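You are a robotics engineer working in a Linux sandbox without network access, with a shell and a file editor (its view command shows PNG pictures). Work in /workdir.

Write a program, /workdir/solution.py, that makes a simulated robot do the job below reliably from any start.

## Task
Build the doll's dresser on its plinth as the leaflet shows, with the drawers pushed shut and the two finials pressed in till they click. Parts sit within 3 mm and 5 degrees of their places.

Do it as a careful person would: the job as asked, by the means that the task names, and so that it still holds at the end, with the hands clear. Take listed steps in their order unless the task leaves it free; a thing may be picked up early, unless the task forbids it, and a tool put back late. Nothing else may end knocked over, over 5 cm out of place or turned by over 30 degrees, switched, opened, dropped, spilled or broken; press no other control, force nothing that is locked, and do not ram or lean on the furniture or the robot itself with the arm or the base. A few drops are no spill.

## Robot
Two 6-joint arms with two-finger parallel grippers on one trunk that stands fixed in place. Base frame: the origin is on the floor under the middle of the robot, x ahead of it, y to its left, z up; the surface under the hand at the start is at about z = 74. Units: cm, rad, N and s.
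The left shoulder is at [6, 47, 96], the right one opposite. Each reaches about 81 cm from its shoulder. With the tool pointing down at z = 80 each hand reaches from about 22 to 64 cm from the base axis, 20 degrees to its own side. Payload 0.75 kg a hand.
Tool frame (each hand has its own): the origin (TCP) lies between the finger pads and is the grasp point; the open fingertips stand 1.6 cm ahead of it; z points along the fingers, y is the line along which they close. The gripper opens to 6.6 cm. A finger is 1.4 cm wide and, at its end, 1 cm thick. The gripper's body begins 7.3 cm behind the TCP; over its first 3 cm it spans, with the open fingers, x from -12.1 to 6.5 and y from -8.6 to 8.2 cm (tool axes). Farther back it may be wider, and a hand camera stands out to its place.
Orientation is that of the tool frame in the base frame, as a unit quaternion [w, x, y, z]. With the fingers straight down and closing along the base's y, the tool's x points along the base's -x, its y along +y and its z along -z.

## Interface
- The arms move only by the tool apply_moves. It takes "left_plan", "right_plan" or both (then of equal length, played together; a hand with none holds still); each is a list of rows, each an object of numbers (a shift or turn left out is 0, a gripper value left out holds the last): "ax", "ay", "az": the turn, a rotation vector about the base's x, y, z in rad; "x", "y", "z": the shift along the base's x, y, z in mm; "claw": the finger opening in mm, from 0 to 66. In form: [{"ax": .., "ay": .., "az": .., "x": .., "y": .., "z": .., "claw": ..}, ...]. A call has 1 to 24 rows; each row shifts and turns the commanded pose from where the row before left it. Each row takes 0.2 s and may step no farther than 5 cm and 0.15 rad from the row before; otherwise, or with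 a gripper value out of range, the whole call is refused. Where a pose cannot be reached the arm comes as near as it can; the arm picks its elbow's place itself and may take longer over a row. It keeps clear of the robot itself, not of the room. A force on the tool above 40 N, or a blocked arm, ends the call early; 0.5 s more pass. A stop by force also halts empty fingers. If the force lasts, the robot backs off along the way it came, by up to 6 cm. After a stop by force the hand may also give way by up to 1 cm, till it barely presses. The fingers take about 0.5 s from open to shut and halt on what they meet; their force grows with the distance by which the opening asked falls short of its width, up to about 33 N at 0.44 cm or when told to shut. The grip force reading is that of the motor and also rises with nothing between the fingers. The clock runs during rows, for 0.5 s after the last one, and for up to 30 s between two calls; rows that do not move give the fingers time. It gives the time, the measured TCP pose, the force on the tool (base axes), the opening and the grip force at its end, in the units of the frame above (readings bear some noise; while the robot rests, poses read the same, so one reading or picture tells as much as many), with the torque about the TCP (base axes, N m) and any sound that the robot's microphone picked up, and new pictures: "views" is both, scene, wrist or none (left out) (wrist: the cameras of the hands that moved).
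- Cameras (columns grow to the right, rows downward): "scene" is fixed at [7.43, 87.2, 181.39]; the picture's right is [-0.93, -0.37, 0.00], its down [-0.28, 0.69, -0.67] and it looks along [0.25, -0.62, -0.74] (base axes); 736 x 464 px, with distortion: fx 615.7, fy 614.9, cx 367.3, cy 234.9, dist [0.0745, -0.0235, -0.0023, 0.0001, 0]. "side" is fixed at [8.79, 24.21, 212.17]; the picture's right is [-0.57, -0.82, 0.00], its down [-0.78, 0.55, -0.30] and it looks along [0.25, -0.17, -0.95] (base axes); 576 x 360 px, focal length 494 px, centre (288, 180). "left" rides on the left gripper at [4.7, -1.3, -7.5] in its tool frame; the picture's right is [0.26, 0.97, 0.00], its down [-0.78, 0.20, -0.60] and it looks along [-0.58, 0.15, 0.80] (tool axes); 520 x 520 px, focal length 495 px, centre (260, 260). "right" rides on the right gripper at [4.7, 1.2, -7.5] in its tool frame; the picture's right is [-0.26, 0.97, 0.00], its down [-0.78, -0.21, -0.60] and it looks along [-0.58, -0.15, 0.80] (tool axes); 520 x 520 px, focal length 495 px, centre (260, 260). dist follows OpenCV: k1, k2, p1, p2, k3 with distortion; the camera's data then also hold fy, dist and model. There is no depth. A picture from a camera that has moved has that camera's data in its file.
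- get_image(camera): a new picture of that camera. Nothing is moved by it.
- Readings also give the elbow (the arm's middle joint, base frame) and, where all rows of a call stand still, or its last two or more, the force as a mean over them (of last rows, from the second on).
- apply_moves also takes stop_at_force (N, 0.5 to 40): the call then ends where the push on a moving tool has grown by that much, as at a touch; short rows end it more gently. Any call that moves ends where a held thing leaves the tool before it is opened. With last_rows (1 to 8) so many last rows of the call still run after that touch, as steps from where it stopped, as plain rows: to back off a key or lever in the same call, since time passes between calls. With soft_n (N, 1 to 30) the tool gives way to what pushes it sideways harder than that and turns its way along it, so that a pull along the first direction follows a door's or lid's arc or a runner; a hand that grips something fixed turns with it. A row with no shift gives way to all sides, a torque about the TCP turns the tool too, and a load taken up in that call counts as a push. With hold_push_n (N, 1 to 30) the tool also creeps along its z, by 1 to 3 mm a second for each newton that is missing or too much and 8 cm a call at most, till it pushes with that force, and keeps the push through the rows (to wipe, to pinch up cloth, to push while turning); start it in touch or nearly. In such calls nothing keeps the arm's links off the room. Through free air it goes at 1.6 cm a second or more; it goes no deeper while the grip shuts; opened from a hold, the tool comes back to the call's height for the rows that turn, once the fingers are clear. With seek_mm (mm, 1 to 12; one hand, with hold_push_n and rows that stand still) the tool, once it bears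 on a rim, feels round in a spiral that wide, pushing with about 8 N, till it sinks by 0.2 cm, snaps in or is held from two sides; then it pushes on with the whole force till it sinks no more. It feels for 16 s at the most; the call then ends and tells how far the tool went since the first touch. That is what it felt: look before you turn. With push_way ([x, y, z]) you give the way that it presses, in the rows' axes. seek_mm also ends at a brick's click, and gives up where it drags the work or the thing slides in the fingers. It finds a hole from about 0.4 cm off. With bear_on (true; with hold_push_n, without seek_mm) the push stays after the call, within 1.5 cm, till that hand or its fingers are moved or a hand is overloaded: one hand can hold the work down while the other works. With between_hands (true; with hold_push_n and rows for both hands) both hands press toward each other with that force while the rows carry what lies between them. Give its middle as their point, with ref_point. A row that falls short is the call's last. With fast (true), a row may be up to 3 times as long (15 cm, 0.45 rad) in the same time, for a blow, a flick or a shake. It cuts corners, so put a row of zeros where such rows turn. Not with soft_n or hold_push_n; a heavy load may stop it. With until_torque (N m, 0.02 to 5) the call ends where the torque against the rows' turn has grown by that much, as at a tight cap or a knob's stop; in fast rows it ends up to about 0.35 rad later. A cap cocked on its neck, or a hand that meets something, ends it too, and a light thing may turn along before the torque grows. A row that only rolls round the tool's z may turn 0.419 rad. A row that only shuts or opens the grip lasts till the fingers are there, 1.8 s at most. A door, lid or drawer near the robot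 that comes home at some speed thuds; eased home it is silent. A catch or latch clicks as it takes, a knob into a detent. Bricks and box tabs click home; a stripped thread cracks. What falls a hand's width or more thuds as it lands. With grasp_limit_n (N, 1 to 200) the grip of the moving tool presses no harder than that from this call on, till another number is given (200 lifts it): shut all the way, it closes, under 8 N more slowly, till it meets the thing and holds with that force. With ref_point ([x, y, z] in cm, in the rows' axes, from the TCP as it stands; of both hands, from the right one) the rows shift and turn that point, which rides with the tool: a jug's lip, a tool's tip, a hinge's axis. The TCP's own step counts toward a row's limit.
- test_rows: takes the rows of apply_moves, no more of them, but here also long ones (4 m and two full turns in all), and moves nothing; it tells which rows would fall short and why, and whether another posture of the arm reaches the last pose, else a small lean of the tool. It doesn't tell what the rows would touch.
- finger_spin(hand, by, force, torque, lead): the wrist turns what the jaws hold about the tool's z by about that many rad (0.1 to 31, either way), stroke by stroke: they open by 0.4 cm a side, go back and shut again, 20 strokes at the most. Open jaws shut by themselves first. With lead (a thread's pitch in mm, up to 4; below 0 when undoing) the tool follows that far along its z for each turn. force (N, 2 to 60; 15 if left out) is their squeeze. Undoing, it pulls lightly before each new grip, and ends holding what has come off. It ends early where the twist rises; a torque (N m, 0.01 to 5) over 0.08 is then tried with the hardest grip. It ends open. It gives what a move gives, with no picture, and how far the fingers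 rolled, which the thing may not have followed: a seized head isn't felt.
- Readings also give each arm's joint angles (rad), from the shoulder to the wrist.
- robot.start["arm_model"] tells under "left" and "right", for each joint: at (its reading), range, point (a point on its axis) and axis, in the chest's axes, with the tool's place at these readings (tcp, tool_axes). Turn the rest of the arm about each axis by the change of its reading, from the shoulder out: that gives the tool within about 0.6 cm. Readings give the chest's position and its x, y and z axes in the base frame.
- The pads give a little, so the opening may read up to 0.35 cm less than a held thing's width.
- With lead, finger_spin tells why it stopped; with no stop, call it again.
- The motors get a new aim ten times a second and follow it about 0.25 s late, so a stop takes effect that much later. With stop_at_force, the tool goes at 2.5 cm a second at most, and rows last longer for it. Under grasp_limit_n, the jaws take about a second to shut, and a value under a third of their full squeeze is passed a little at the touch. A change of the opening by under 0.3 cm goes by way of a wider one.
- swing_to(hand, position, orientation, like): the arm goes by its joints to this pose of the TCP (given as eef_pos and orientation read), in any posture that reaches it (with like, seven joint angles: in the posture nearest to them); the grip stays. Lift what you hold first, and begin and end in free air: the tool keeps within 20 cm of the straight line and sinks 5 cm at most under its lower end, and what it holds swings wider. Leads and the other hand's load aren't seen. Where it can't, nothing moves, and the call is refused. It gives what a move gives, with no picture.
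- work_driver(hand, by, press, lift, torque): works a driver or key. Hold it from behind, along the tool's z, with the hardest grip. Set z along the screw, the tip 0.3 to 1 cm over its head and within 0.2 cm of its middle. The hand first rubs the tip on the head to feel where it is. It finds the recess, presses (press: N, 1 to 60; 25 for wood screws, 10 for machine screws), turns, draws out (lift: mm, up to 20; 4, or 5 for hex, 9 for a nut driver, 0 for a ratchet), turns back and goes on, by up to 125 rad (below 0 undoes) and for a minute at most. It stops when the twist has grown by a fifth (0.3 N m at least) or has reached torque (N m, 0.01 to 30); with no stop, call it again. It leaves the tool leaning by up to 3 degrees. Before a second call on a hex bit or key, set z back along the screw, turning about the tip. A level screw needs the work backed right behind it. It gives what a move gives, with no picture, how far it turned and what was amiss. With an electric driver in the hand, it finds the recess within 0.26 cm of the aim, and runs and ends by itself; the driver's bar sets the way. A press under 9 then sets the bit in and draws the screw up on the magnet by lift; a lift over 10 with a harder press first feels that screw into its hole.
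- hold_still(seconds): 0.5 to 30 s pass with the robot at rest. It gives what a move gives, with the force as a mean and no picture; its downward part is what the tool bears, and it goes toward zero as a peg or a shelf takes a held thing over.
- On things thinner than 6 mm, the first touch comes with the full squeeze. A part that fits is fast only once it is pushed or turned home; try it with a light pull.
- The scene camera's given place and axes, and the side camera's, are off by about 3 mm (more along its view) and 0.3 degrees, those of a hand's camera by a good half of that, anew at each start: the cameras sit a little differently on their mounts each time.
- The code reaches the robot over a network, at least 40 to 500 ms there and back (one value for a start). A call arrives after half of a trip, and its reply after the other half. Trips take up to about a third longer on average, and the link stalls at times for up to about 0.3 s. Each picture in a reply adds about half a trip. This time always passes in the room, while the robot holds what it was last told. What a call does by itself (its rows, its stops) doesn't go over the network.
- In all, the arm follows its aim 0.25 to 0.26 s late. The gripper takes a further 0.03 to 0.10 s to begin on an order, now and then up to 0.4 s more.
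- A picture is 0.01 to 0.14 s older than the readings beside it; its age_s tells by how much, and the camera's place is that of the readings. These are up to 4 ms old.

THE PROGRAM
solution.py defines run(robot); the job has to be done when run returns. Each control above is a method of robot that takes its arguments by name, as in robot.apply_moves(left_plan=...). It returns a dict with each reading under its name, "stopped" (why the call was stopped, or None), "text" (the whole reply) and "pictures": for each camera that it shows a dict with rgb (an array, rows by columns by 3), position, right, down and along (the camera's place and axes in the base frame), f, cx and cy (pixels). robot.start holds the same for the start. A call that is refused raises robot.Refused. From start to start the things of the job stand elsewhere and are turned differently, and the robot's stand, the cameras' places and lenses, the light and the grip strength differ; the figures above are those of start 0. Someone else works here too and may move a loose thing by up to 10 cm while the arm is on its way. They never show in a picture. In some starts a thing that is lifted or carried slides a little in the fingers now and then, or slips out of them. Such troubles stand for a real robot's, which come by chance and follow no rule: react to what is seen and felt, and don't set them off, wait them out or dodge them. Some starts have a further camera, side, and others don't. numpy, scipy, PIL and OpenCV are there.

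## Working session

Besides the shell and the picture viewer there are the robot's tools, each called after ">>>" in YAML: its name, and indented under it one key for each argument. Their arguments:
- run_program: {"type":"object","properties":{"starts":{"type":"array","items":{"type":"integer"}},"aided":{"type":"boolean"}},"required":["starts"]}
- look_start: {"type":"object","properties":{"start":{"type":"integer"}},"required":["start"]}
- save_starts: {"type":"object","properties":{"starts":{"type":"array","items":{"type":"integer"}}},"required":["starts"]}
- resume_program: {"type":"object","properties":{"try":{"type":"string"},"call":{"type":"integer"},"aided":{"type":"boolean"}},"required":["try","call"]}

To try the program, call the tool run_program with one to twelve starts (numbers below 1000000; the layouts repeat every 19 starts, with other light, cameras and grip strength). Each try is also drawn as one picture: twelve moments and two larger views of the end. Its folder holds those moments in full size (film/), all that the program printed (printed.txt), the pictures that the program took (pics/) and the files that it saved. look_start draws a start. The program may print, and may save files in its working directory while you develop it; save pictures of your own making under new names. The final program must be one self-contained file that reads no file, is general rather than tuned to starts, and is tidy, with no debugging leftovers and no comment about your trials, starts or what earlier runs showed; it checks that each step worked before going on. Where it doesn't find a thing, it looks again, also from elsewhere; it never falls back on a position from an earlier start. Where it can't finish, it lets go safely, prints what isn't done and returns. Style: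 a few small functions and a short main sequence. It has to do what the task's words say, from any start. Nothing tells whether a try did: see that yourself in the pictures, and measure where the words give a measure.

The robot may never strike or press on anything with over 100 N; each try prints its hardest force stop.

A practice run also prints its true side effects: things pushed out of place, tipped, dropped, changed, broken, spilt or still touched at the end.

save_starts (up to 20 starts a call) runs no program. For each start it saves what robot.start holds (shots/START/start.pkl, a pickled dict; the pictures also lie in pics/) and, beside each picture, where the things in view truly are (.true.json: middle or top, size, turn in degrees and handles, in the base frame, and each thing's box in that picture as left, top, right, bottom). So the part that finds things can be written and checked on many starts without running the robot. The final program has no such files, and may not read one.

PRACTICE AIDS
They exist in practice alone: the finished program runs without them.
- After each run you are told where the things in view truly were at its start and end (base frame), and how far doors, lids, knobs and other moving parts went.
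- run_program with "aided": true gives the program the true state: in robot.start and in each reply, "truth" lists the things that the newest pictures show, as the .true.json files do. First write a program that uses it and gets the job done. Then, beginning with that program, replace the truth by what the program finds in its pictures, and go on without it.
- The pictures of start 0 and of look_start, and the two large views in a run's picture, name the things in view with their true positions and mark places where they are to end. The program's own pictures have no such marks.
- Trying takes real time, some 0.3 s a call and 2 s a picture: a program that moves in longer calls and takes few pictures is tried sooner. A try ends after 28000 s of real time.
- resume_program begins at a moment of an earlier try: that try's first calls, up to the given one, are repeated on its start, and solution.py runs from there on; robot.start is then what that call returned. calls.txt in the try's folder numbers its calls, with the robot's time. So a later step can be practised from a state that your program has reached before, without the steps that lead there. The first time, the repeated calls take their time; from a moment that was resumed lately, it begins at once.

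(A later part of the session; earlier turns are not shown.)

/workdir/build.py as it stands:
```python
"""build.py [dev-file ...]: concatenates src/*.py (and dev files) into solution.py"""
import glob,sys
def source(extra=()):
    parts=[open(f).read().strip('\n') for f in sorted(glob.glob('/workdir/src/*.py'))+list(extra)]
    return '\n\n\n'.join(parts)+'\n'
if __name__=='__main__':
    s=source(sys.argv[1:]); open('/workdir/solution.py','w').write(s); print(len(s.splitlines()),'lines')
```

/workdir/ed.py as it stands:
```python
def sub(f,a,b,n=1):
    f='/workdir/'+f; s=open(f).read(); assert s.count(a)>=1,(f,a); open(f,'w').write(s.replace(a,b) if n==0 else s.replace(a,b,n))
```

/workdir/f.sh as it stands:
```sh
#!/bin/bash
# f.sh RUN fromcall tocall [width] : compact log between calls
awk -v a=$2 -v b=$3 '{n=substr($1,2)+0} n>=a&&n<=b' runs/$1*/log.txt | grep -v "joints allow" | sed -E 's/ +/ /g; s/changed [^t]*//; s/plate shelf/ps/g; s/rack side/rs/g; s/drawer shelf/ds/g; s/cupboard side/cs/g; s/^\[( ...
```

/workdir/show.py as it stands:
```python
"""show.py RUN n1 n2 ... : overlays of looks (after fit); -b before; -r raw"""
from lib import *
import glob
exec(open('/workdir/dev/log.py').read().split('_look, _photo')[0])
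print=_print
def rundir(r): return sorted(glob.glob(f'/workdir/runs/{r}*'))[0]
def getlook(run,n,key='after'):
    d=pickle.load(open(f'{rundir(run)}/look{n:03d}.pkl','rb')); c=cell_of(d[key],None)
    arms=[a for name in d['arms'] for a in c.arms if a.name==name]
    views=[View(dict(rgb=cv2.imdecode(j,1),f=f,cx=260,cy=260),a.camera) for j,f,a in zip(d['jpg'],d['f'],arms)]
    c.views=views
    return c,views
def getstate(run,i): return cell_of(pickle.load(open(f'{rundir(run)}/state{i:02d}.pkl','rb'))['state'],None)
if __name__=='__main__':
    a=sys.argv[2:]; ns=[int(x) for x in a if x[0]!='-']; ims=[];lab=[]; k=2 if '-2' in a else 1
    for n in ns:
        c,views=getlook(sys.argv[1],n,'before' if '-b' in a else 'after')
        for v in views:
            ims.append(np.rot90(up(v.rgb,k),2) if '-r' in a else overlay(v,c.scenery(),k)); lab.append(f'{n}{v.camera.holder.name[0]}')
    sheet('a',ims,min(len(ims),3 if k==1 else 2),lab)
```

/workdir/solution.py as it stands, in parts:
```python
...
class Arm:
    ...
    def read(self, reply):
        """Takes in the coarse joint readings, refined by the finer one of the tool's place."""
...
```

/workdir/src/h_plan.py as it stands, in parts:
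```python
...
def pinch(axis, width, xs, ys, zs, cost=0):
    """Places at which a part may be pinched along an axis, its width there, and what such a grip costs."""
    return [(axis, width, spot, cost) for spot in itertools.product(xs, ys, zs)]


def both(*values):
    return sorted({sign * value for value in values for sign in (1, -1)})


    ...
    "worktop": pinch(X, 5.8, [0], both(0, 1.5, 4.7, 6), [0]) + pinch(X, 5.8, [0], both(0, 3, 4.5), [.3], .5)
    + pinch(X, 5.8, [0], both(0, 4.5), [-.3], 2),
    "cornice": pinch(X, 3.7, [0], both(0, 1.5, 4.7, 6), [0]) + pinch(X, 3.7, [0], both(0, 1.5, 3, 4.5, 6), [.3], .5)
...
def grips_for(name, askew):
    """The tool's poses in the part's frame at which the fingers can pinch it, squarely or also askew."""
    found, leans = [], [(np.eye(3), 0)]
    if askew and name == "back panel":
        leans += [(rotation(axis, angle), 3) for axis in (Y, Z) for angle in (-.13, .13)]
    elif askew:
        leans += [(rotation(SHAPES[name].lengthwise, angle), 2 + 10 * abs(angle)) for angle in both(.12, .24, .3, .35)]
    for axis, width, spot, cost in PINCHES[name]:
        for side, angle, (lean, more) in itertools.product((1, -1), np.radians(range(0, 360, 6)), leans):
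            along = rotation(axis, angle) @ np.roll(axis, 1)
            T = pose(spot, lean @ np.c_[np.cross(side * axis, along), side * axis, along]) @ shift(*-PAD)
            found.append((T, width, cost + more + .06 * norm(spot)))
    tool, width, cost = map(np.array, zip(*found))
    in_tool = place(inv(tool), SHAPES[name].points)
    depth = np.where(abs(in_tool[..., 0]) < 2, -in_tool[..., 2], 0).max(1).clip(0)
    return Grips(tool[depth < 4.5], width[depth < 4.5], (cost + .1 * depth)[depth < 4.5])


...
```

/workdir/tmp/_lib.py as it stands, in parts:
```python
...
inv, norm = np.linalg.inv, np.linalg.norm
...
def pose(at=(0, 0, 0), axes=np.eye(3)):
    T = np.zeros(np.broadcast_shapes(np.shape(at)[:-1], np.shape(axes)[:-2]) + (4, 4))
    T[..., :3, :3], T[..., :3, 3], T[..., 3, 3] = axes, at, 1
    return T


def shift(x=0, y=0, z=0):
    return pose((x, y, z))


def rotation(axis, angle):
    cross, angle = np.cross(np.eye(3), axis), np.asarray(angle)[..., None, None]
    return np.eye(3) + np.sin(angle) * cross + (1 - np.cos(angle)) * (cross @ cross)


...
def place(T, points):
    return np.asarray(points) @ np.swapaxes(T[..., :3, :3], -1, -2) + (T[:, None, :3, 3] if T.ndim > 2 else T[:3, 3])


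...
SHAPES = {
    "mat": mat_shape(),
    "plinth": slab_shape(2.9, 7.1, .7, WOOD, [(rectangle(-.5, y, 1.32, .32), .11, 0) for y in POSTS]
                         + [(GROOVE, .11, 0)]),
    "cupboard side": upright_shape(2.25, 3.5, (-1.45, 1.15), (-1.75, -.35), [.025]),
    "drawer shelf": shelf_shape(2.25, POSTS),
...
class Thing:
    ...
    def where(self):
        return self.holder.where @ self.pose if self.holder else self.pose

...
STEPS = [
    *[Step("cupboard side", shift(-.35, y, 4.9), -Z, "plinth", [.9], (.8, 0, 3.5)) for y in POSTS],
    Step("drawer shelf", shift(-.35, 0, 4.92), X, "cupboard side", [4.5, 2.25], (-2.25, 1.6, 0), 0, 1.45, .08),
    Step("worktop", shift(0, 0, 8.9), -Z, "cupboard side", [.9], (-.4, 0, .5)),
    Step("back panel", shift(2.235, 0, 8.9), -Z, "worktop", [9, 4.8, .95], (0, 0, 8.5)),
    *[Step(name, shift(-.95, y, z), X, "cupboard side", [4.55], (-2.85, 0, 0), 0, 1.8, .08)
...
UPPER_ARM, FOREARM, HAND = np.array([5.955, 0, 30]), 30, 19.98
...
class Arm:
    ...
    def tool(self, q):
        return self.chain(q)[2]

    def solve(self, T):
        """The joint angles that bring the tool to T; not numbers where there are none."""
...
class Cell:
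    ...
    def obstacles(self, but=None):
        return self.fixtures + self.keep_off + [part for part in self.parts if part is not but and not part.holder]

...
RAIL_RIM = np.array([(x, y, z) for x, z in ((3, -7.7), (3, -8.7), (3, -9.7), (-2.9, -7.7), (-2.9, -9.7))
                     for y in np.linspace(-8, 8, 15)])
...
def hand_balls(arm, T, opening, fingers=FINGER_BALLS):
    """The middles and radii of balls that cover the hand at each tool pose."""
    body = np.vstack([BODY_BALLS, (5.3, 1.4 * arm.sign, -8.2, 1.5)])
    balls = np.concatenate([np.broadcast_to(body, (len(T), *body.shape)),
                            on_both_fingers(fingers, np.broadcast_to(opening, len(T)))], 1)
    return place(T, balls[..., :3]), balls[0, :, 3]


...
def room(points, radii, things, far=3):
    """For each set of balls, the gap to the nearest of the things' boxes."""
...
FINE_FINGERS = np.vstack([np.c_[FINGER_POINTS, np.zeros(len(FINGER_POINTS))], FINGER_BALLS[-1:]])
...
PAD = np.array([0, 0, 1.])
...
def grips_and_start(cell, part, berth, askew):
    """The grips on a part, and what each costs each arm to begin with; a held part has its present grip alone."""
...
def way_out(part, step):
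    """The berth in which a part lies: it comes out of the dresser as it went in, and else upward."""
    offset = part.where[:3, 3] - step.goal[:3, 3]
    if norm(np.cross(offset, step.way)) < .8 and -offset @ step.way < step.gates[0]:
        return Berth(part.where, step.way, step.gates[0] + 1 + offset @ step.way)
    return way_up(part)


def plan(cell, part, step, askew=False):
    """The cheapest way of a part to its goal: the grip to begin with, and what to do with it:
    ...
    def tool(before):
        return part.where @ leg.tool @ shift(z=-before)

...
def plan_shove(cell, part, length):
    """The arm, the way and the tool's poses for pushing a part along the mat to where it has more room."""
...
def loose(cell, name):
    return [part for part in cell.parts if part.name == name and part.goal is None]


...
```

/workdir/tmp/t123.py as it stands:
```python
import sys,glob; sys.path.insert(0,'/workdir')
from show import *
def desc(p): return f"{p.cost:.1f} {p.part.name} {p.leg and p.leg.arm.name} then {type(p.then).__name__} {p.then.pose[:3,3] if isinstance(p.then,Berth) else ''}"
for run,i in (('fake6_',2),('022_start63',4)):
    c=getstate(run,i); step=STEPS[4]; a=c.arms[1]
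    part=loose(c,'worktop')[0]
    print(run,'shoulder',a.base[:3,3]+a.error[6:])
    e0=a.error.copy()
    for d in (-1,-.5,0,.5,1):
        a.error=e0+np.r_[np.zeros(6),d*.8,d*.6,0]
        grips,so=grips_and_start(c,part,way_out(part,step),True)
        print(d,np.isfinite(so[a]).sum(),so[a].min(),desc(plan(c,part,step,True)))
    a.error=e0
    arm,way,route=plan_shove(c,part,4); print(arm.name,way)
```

```bash
cd /workdir && cat tmp/e216.py; grep -n -A22 "^def grips_for" tmp/src_022/h_plan.py;  grep -n -A22 "^def grips_for" tmp/src_024/h_plan.py | diff - <(grep -n -A22 "^def grips_for" tmp/src_022/h_plan.py); ./f.sh 022_start63 168 196 150; ./f.sh 019_start44 202 222 150
```

```text
from ed import sub
sub('src/h_plan.py','''        leans += [(rotation(Z, angle), 2 + 10 * abs(angle)) for angle in both(.12, .24, .3, .35)]
''','''        lengthwise = np.eye(3)[(SHAPES[name].high - SHAPES[name].low).argmax()]
        leans += [(rotation(lengthwise, angle), 2 + 10 * abs(angle)) for angle in both(.12, .24, .3, .35)]
''')
49:def grips_for(name, askew):
50-    """The tool's poses in the part's frame at which the fingers can pinch it, squarely or also askew."""
51-    found, leans = [], [(np.eye(3), 0)]
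52-    if askew and name == "back panel":
53-        leans += [(rotation(axis, angle), 3) for axis in (Y, Z) for angle in (-.13, .13)]
54-    elif askew:
55-        leans += [(rotation(Z, angle), 2 + 10 * abs(angle)) for angle in both(.12, .24, .3, .35)]
56-    for axis, width, spot, cost in PINCHES[name]:
57-        for side, angle, (lean, more) in itertools.product((1, -1), np.radians(range(0, 360, 6)), leans):
58-            along = rotation(axis, angle) @ np.roll(axis, 1)
59-            T = pose(spot, lean @ np.c_[np.cross(side * axis, along), side * axis, along]) @ shift(*-PAD)
60-            found.append((T, width, cost + more + .06 * norm(spot)))
61-    tool, width, cost = map(np.array, zip(*found))
62-    in_tool = place(inv(tool), SHAPES[name].points)
63-    depth = np.where(abs(in_tool[..., 0]) < 2, -in_tool[..., 2], 0).max(1).clip(0)
64-    return Grips(tool[depth < 4.5], width[depth < 4.5], (cost + .1 * depth)[depth < 4.5])
65-
66-
67-def grips_and_start(cell, part, berth, askew):
68-    """The grips on a part, and what each costs each arm to begin with; a held part has its present grip alone."""
69-    grips, turns = grips_for(part.name, askew), spins(part.name)
70-    grips = grips._replace(cost=grips.cost + cell.setbacks * dice.random(len(grips.cost)))
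71-    if part.holder:
1,23c1,23
< 53:def grips_for(name, askew):
< 54-    """The tool's poses in the part's frame at which the fingers can pinch it, squarely or also askew."""
< 55-    found, leans = [], [(np.eye(3), 0)]
< 56-    if askew and name == "back panel":
< 57-        leans += [(rotation(axis, angle), 3) for axis in (Y, Z) for angle in (-.13, .13)]
< 58-    elif askew:
< 59-        leans += [(rotation(Z, angle), 2 + 10 * abs(angle)) for angle in both(.12, .24, .3, .35)]
< 60-    for axis, width, spot, cost in PINCHES[name]:
< 61-        for side, angle, (lean, more) in itertools.product((1, -1), np.radians(range(0, 360, 6)), leans):
< 62-            along = rotation(axis, angle) @ np.roll(axis, 1)
< 63-            T = pose(spot, lean @ np.c_[np.cross(side * axis, along), side * axis, along]) @ shift(*-PAD)
< 64-            found.append((T, width, cost + more + .06 * norm(spot)))
< 65-    tool, width, cost = map(np.array, zip(*found))
< 66-    in_tool = place(inv(tool), SHAPES[name].points)
< 67-    depth = np.where(abs(in_tool[..., 0]) < 2, -in_tool[..., 2], 0).max(1).clip(0)
< 68-    return Grips(tool[depth < 4.5], width[depth < 4.5], (cost + .1 * depth)[depth < 4.5])
< 69-
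< 70-
< 71-def grips_and_start(cell, part, berth, askew):
< 72-    """The grips on a part, and what each costs each arm to begin with; a held part has its present grip alone."""
< 73-    grips, turns = grips_for(part.name, askew), spins(part.name)
< 74-    grips = grips._replace(cost=grips.cost + cell.setbacks * dice.random(len(grips.cost)))
< 75-    if part.holder:
---
> 49:def grips_for(name, askew):
> 50-    """The tool's poses in the part's frame at which the fingers can pinch it, squarely or also askew."""
> 51-    found, leans = [], [(np.eye(3), 0)]
> 52-    if askew and name == "back panel":
> 53-        leans += [(rotation(axis, angle), 3) for axis in (Y, Z) for angle in (-.13, .13)]
> 54-    elif askew:
> 55-        leans += [(rotation(Z, angle), 2 + 10 * abs(angle)) for angle in both(.12, .24, .3, .35)]
> 56-    for axis, width, spot, cost in PINCHES[name]:
> 57-        for side, angle, (lean, more) in itertools.product((1, -1), np.radians(range(0, 360, 6)), leans):
> 58-            along = rotation(axis, angle) @ np.roll(axis, 1)
> 59-            T = pose(spot, lean @ np.c_[np.cross(side * axis, along), side * axis, along]) @ shift(*-PAD)
> 60-            found.append((T, width, cost + more + .06 * norm(spot)))
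> 61-    tool, width, cost = map(np.array, zip(*found))
> 62-    in_tool = place(inv(tool), SHAPES[name].points)
> 63-    depth = np.where(abs(in_tool[..., 0]) < 2, -in_tool[..., 2], 0).max(1).clip(0)
> 64-    return Grips(tool[depth < 4.5], width[depth < 4.5], (cost + .1 * depth)[depth < 4.5])
> 65-
> 66-
> 67-def grips_and_start(cell, part, berth, askew):
> 68-    """The grips on a part, and what each costs each arm to begin with; a held part has its present grip alone."""
> 69-    grips, turns = grips_for(part.name, askew), spins(part.name)
> 70-    grips = grips._replace(cost=grips.cost + cell.setbacks * dice.random(len(grips.cost)))
> 71-    if part.holder:
168 look30 l -0.1 -0.2 +0.3|+0.0 -0.1 +0.0 r +0.1 +0.2 +0.4|+0.1 -0.0 -0.0 all 732/814
168 ds 107/119 togo -0.03 off +0.5 +0.1 -0.1|-0.1 +0.0 -0.1 T +0.0 -0.1 -0.1 yaw 0 tilt 0
168 === STEP 4 worktop
168 take worktop at [ 5.2 -18.18 1.3 ] right w5.8 at [ 0. -6. 0.] z[ 0.24 0.77 -0.59] cam[-0.2 -0.6 -0.8]
171 look31 r +0.6 +1.4 +0.6|-0.3 +0.0 +0.1 all 392/413
171 worktop 282/292 at [ 5.24 -18.12 1.31] [-0.2 -0.2 0.2] T -0.4 -0.8 -0.1 yaw 0 tilt 0
172 r move +6.2 +14.4 -10.5 miss +2.0 -0.5 +2.1|-0.1 -0.4 -0.1 o 6.58/0.1 
173 r move -2.0 +0.5 -2.1 miss -0.7 -0.5 +0.4|-0.1 -0.2 +0.1 o 6.58/0.0 
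174 r move +4.3 +12.1 -9.2 miss +0.4 -0.8 +0.9|-0.1 -0.1 +0.1 o 6.58/0.0 
176 r move -0.0 -0.0 +27.1 miss -1.8 +0.1 -4.1|-0.2 +0.6 +0.4 o 5.75/32.4 
178 look32 r +0.1 -1.1 -0.2|+0.2 +0.3 +0.0 all 96/119
178 worktop 71/94 at [ 5.12 -17.11 4.02] [ 0.3 1.6 -8.9] T +17.8 -3.9 -0.2 yaw -16 tilt 1
178 hand_over 
182 look33 r -0.7 +1.4 -0.2|+0.5 +0.1 +0.0 all 465/538
182 worktop 63/78 at [-17.34 -14.05 9.2 ] [-12.9 32.4 10. ] T +15.4 -0.5 -10.0 yaw 13 tilt 35
182 take worktop at [-17.34 -14.05 9.2 ] left w5.8 at [0. 0. 0.] z[ 0. -0.74 -0.67] cam[ 0. -0.7 0.7]
186 look34 l -8.9 +0.9 +7.2|-0.8 -0.2 -2.1 r -0.3 -0.0 -0.2|-0.0 +0.1 +0.0 all 962/1116
186 worktop 604/687 at [-17.04 -13.95 9.15] [-13.4 31.9 6.9] T +11.4 -0.5 -7.5 yaw 13 tilt 35
187 l move +13.5 +0.3 -7.3 miss -0.5 +0.0 -0.6|+0.3 -0.2 -0.3 o 6.6/0.1 
189 look35 l +1.0 +0.2 -1.1|+0.2 +0.1 +0.4 r -0.1 +0.2 +0.1|+0.1 -0.0 -0.0 all 1109/1371
189 worktop 750/843 at [-16.95 -13.84 9.15] [-13.1 32. 7.3] T +10.5 -1.6 -6.5 yaw 13 tilt 35
190 l move -4.0 -16.9 -6.4 miss +1.7 +0.7 +0.8|-0.1 +0.2 -0.0 o 6.6/0.0 
191 l move -6.1 -14.2 -5.9 miss -1.2 -0.1 -0.9|-0.0 +0.2 -0.0 o 6.6/0.0 
194 r move +5.6 -8.0 +7.1 miss -0.9 +0.7 +0.6|+0.1 +0.1 +0.2 o 6.59/0.0 
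195 r move +10.7 -15.2 +13.5 miss -1.2 +0.6 +0.9|+0.1 -0.1 -0.0 o 6.59/0.0 
195 fit_in worktop to [0. 0. 8.9]
202 look35 l +0.7 +0.5 -0.1|-0.0 -0.0 +0.1 r +0.1 +0.1 +0.2|+0.0 -0.1 -0.0 all 878/976
202 ds 158/193 togo 0.01 off +0.5 +0.0 -0.1|-0.1 -0.2 -0.0 T +0.0 -0.0 -0.1 yaw 0 tilt 0
202 === STEP 4 worktop
202 take worktop at [ 5.2 -18.19 1.3 ] right w5.8 at [ 0. -6. 0.] z[ 0.24 0.77 -0.59] cam[-0.2 -0.6 -0.8]
204 look36 r +0.7 +1.0 -0.1|-0.2 -0.3 +0.2 all 411/481
204 worktop 308/314 at [ 5.24 -18.16 1.31] [-0.3 -0.4 0.2] T -0.4 -0.4 -0.1 yaw 0 tilt 0
205 r move +3.8 +14.4 -13.9 miss -1.1 -1.1 +1.2|+0.0 -0.3 -0.2 o 6.59/0.0 
206 r move +4.8 +12.6 -10.0 miss -0.8 -1.1 -1.4|-0.2 +0.3 +0.0 o 6.59/0.0 
208 r move +0.0 -0.0 +27.1 miss -2.1 -0.7 -4.1|-0.2 +0.3 +0.2 o 5.83/33.7 
209 look37 r -0.1 -0.3 -1.0|+0.1 +0.2 -0.1 all 116/209
209 worktop 41/72 at [ 4.5 -19.28 3.63] [-0.5 0.8 0.1] T +14.0 +14.8 -0.3 yaw -10 tilt 1
209 REFOUND worktop 41/72 -> 58/70 by -10.4 -5.3 +15.5|+5.0 -0.3 +3.4 T +3.6 -1.6 +0.7 yaw -10 tilt 1
209 hand_over 
212 look38 r -0.4 -0.0 +1.1|+0.2 +0.2 -0.1 all 408/444
212 worktop 47/61 at [-18.25 -21.18 10.12] [-11.3 41.6 9.8] T +3.5 -0.2 -4.2 yaw 12 tilt 43
212 take worktop at [-18.25 -21.18 10.12] left w5.8 at [0. 0. 0.] z[ 0. -0.74 -0.67] cam[ 0. -0.7 0.7]
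218 look39 l -0.1 -0.2 -0.5|-0.2 +0.0 +0.1 r +0.0 -0.3 +0.0|+0.0 +0.1 +0.1 all 1114/1190
218 worktop 583/637 at [-18.09 -21.15 9.83] [-13.1 41.1 8.7] T -0.1 -0.5 -0.3 yaw 13 tilt 43
219 l move -3.6 -16.2 -10.5 miss +0.2 -0.6 -0.4|+0.0 -0.2 +0.0 o 6.61/0.1 
220 l move -4.6 -12.4 -4.8 miss -1.2 +0.2 -0.3|-0.1 -0.2 -0.1 o 6.61/0.1 
```

```bash
cd /workdir && export OMP_NUM_THREADS=1 OPENBLAS_NUM_THREADS=1 && cat > tmp/e222.py <<'E'
from ed import sub
sub('src/h_plan.py','''        leans += [(rotation(SHAPES[name].lengthwise, angle), 2 + 10 * abs(angle)) for angle in both(.12, .24, .3, .35)]''',
'''        leans += [(rotation(axis, angle), 2 + 10 * abs(angle))
                  for axis in np.unique([Z, SHAPES[name].lengthwise], axis=0) for angle in both(.12, .24, .3, .35)]''')
E
PYTHONPATH=. python3 tmp/e222.py && time python3 tmp/t123.py
```

```text
fake6_ shoulder [-52.91 -64.54  19.43]
-1 0 inf inf worktop left then NoneType 
-0.5 0 inf inf worktop left then NoneType 
0 1 4.773454999791018 14.2 worktop right then Leg 
0.5 7 4.524152697452222 13.5 worktop right then Leg 
1 12 2.3595015778142345 10.6 worktop right then Leg 
right [-0.  1.  0.]
022_start63 shoulder [-52.5  -64.79  19.58]
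-1 0 inf inf worktop left then NoneType 
-0.5 0 inf inf worktop left then NoneType 
0 2 4.653112625861813 14.2 worktop right then Leg 
0.5 7 4.451255789740705 13.5 worktop right then Leg 
1 18 2.1763003377523527 10.6 worktop right then Leg 
right [-0.  1.  0.]
real	4m53.981s
user	3m27.195s
sys	1m26.712s
```

```bash
cd /workdir && export OMP_NUM_THREADS=1 OPENBLAS_NUM_THREADS=1 && cat > tmp/t123.py <<'E'
import sys,glob,resource; sys.path.insert(0,'/workdir')
from show import *
def desc(p): return f"{p.cost:.1f} {p.part.name} {p.leg and p.leg.arm.name} then {type(p.then).__name__} {p.then.pose[:3,3] if isinstance(p.then,Berth) else ''}"
c=getstate('022_start63',4); step=STEPS[4]
part=loose(c,'worktop')[0]; P=part.pose
for a in c.arms: a.error=a.error+np.r_[np.zeros(6),-.4,.3*a.sign*-1,0]
for dx,dy in ((0,0),(0,2.5),(0,3),(0,4),(-3,0)):
    part.pose=shift(dx,dy)@P
    for askew in (False,True):
        t=time.time(); grips,so=grips_and_start(c,part,way_out(part,step),askew)
        print(dx,dy,askew,len(grips.cost),{a.name:(int(np.isfinite(v).sum()),round(float((v+grips.cost).min()),1)) for a,v in so.items()},round(time.time()-t,1))
part.pose=shift(0,3)@P
t=time.time(); print(desc(plan(c,part,step,True)),time.time()-t,resource.getrusage(0).ru_maxrss/1e6)
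part.pose=P
t=time.time(); print(desc(plan(c,part,step,True)),time.time()-t,resource.getrusage(0).ru_maxrss/1e6)
for L in (3,4): arm,way,route=plan_shove(c,part,L); print(arm.name,way)
E
python3 tmp/t123.py
```

```text
0 0 False 1484 {'left': (0, inf), 'right': (0, inf)} 0.3
0 0 True 24412 {'left': (0, inf), 'right': (0, inf)} 4.1
0 2.5 False 1484 {'left': (0, inf), 'right': (0, inf)} 0.0
0 2.5 True 24412 {'left': (0, inf), 'right': (0, inf)} 0.0
0 3 False 1484 {'left': (0, inf), 'right': (0, inf)} 0.0
0 3 True 24412 {'left': (0, inf), 'right': (0, inf)} 0.0
0 4 False 1484 {'left': (0, inf), 'right': (0, inf)} 0.0
0 4 True 24412 {'left': (0, inf), 'right': (0, inf)} 0.0
-3 0 False 1484 {'left': (0, inf), 'right': (0, inf)} 0.0
-3 0 True 24412 {'left': (0, inf), 'right': (43, 6.8)} 0.2
inf worktop left then NoneType  31.854750871658325 0.448416
inf worktop left then NoneType  28.891906023025513 0.448416
right [-0.  1.  0.]
right [-0.  1.  0.]
```

```bash
cd /workdir && export OMP_NUM_THREADS=1 OPENBLAS_NUM_THREADS=1 && cat > tmp/t124.py <<'E'
import sys,glob,resource; sys.path.insert(0,'/workdir')
from show import *
c=getstate('022_start63',4); step=STEPS[4]; a=c.arms[1]
part=loose(c,'worktop')[0]
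sh=np.array([-53,-64.5,19.5]); print('est',a.base[:3,3]+a.error[6:],a.error[:6])
rows=[]
for y,z,lean,pitch,side in itertools.product((-6,-6.6),(0,.3),(.24,.3,.35),range(0,60,3),(1,-1)):
    along=rotation(X,np.radians(-pitch))@Y; R=rotation(Z,-lean)@np.c_[np.cross(side*X,along),side*X,along]
    T=part.where@pose((0,y,z),R)@shift(*-PAD)
    d=norm(T[:3,3]-HAND*T[:3,2]-sh)
    pts,rad=hand_balls(a,T[None],6.6,FINE_FINGERS); pts=np.hstack([pts,place(T[None],RAIL_RIM)]); rad=np.r_[rad,[.6]*len(RAIL_RIM)]
    gs=[]
    for back in (0,1.5,3.5):
        gs.append([room(pts-back*T[:3,2],rad,[t])[0] for t in c.obstacles(but=part)])
    gs=np.min(gs,0); k=gs.argmin()
    rows.append((d,y,z,lean,pitch,side,gs[k],c.obstacles(but=part)[k].name,room(pts-1.5*T[:3,2],rad,[part])[0],a.solve(T)))
for key in itertools.product((-6,-6.6),(0,.3),(.24,.3,.35)):
  for side in (1,-1):
    ok=[r for r in rows if r[1:4]==key and r[5]==side and r[6]>-.2]
    if ok:
        r=min(ok,key=lambda r:r[0]); print(f'{r[0]:.1f}',key,r[4],side,f'{r[6]:.2f} {r[7]} self {r[8]:.2f}',r[9])
print('max reach',[ (e,round(float(np.sqrt(norm(UPPER_ARM)**2+900+60*norm(UPPER_ARM)*np.cos(e-.196))),2)) for e in (.25,.35,.45,.6)])
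for d in ('019_start44','022_start63','025_start120'):
    for i in (1,2,3,4):
        try: k=getstate(d,i); print(d,i,k.arms[1].base[:3,3]+k.arms[1].error[6:],k.arms[1].error[:6])
        except Exception as e: pass
E
python3 tmp/t124.py
```

```text
est [-52.5  -64.79  19.58] [-0.    0.   -0.01  0.02  0.03 -0.08]
59.8 (-6, 0, 0.24) 39 1 -0.18 table self 0.29 [nan nan nan nan nan nan]
59.2 (-6, 0, 0.24) 33 -1 -0.04 finial self 0.25 [nan nan nan nan nan nan]
59.5 (-6, 0, 0.3) 42 1 -0.19 finial self 0.33 [0.45 1.23 0.63 0.83 0.83 1.88]
58.7 (-6, 0, 0.3) 36 -1 -0.10 finial self 0.33 [ 0.43  1.21  0.74  1.05  0.77 -1.47]
59.4 (-6, 0, 0.35) 45 1 -0.16 finial self 0.41 [0.47 1.21 0.64 0.74 0.8  2.  ]
58.5 (-6, 0, 0.35) 39 -1 -0.05 finial self 0.43 [ 0.45  1.18  0.77  0.96  0.72 -1.36]
59.8 (-6, 0.3, 0.24) 39 1 0.06 finial self 0.37 [nan nan nan nan nan nan]
58.9 (-6, 0.3, 0.24) 30 -1 -0.06 finial self 0.36 [nan nan nan nan nan nan]
59.4 (-6, 0.3, 0.3) 42 1 0.03 finial self 0.51 [0.45 1.22 0.64 0.83 0.83 1.88]
58.3 (-6, 0.3, 0.3) 33 -1 -0.11 finial self 0.52 [ 0.43  1.2   0.78  1.15  0.76 -1.57]
58.9 (-6, 0.3, 0.35) 42 1 -0.16 finial self 0.54 [0.46 1.19 0.71 0.84 0.76 1.89]
58.0 (-6, 0.3, 0.35) 36 -1 -0.06 finial self 0.52 [ 0.45  1.17  0.81  1.07  0.7  -1.48]
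59.9 (-6.6, 0, 0.24) 42 1 -0.15 finial self 0.50 [nan nan nan nan nan nan]
59.2 (-6.6, 0, 0.24) 36 -1 -0.02 finial self 0.49 [ 0.41  1.24  0.67  1.03  0.85 -1.48]
59.2 (-6.6, 0, 0.3) 42 1 -0.19 finial self 0.49 [0.44 1.21 0.67 0.85 0.82 1.85]
58.4 (-6.6, 0, 0.3) 36 -1 -0.10 finial self 0.48 [ 0.43  1.19  0.77  1.06  0.77 -1.5 ]
59.1 (-6.6, 0, 0.35) 45 1 -0.16 finial self 0.47 [0.46 1.19 0.68 0.75 0.8  1.97]
58.2 (-6.6, 0, 0.35) 39 -1 -0.05 finial self 0.46 [ 0.44  1.17  0.79  0.98  0.72 -1.39]
59.9 (-6.6, 0.3, 0.24) 42 1 0.07 finial self 0.55 [nan nan nan nan nan nan]
58.9 (-6.6, 0.3, 0.24) 33 -1 -0.11 finial self 0.52 [ 0.41  1.23  0.71  1.12  0.84 -1.57]
59.2 (-6.6, 0.3, 0.3) 42 1 0.03 finial self 0.55 [0.44 1.21 0.67 0.85 0.82 1.85]
58.1 (-6.6, 0.3, 0.3) 33 -1 -0.11 finial self 0.52 [ 0.42  1.19  0.81  1.17  0.76 -1.6 ]
58.6 (-6.6, 0.3, 0.35) 42 1 -0.16 finial self 0.54 [0.45 1.17 0.75 0.86 0.75 1.87]
57.8 (-6.6, 0.3, 0.35) 36 -1 -0.06 finial self 0.52 [ 0.44  1.15  0.84  1.09  0.7  -1.5 ]
max reach [(0.25, 60.56), (0.35, 60.41), (0.45, 60.1), (0.6, 59.35)]
019_start44 1 [-52.7  -64.57  19.44] [-0.01 -0.   -0.    0.03  0.03 -0.09]
019_start44 2 [-52.7  -64.6   19.44] [-0.01  0.   -0.    0.03  0.03 -0.08]
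019_start44 3 [-52.63 -64.6   19.49] [-0.01 -0.   -0.    0.02  0.03 -0.08]
019_start44 4 [-52.53 -64.65  19.48] [-0.01 -0.   -0.    0.02  0.03 -0.08]
022_start63 1 [-52.77 -64.68  19.62] [-0.01  0.01 -0.01  0.02  0.03 -0.08]
022_start63 2 [-52.61 -64.68  19.63] [-0.01  0.   -0.01  0.02  0.03 -0.08]
022_start63 3 [-52.65 -64.76  19.65] [-0.01  0.   -0.01  0.03  0.03 -0.08]
022_start63 4 [-52.5  -64.79  19.58] [-0.    0.   -0.01  0.02  0.03 -0.08]
025_start120 1 [-52.67 -64.6   19.43] [-0.    0.   -0.    0.03  0.03 -0.08]
025_start120 2 [-52.52 -64.74  19.38] [ 0.   -0.    0.    0.03  0.03 -0.08]
025_start120 3 [-52.52 -64.74  19.5 ] [ 0.   -0.   -0.    0.03  0.03 -0.08]
```

```bash
cd /workdir && export OMP_NUM_THREADS=1 OPENBLAS_NUM_THREADS=1 && cat > tmp/e223.py <<'E'
from ed import sub
sub('src/h_plan.py','''    + pinch(X, 5.8, [0], both(0, 4.5), [-.3], 2),''','''    + pinch(X, 5.8, [0], both(0, 4.5), [-.3], 2) + pinch(X, 5.8, [0], both(6.4), [.3], 3),''')
E
PYTHONPATH=. python3 tmp/e223.py && cat > tmp/t123.py <<'E'
import sys,glob; sys.path.insert(0,'/workdir')
from show import *
for run,i in (('fake6_',2),('022_start63',4)):
    c=getstate(run,i); step=STEPS[4]; a=c.arms[1]
    part=loose(c,'worktop')[0]
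    e0=a.error.copy()
    for d in (-1.5,-1,-.5,0,.5):
        a.error=e0+np.r_[np.zeros(6),d*.8,d*.6,0]
        grips,so=grips_and_start(c,part,way_out(part,step),True); k=(so[a]+grips.cost).argmin()
        print(d,np.isfinite(so[a]).sum(),round((so[a]+grips.cost).min(),1),place(grips.tool[k],PAD),grips.tool[k][:3,2])
E
python3 tmp/t123.py; (python3 fake.py 6 > tmp/f1.out 2>&1 &  python3 fake.py 4 > tmp/f2.out 2>&1; wait); cat tmp/f1.out tmp/f2.out | cut -c1-900
```

```text
-1.5 0 inf [ 0. -6.  0.] [0. 1. 0.]
-1 0 inf [ 0. -6.  0.] [0. 1. 0.]
-0.5 1 13.7 [ 0.  -6.4  0.3] [ 0.28  0.76 -0.59]
0 5 10.7 [ 0. -6.  0.] [ 0.25  0.7  -0.67]
0.5 15 10.0 [ 0. -6.  0.] [ 0.22  0.71 -0.67]
-1.5 0 inf [ 0. -6.  0.] [0. 1. 0.]
-1 1 13.9 [ 0.  -6.4  0.3] [ 0.28  0.76 -0.59]
-0.5 3 13.7 [ 0.  -6.4  0.3] [ 0.25  0.7  -0.67]
0 8 10.6 [ 0. -6.  0.] [ 0.24  0.77 -0.59]
0.5 16 9.9 [ 0.  -6.4  0.3] [ 0.19  0.79 -0.59]
[791 1684s] real 544 cpu 539 step 16 | Trying again: the finial is not where it was. | Trying again: the finial is not where it was. | The dresser is built.
[601 1200s] real 316 cpu 314 step 16 | The dresser is built.
```

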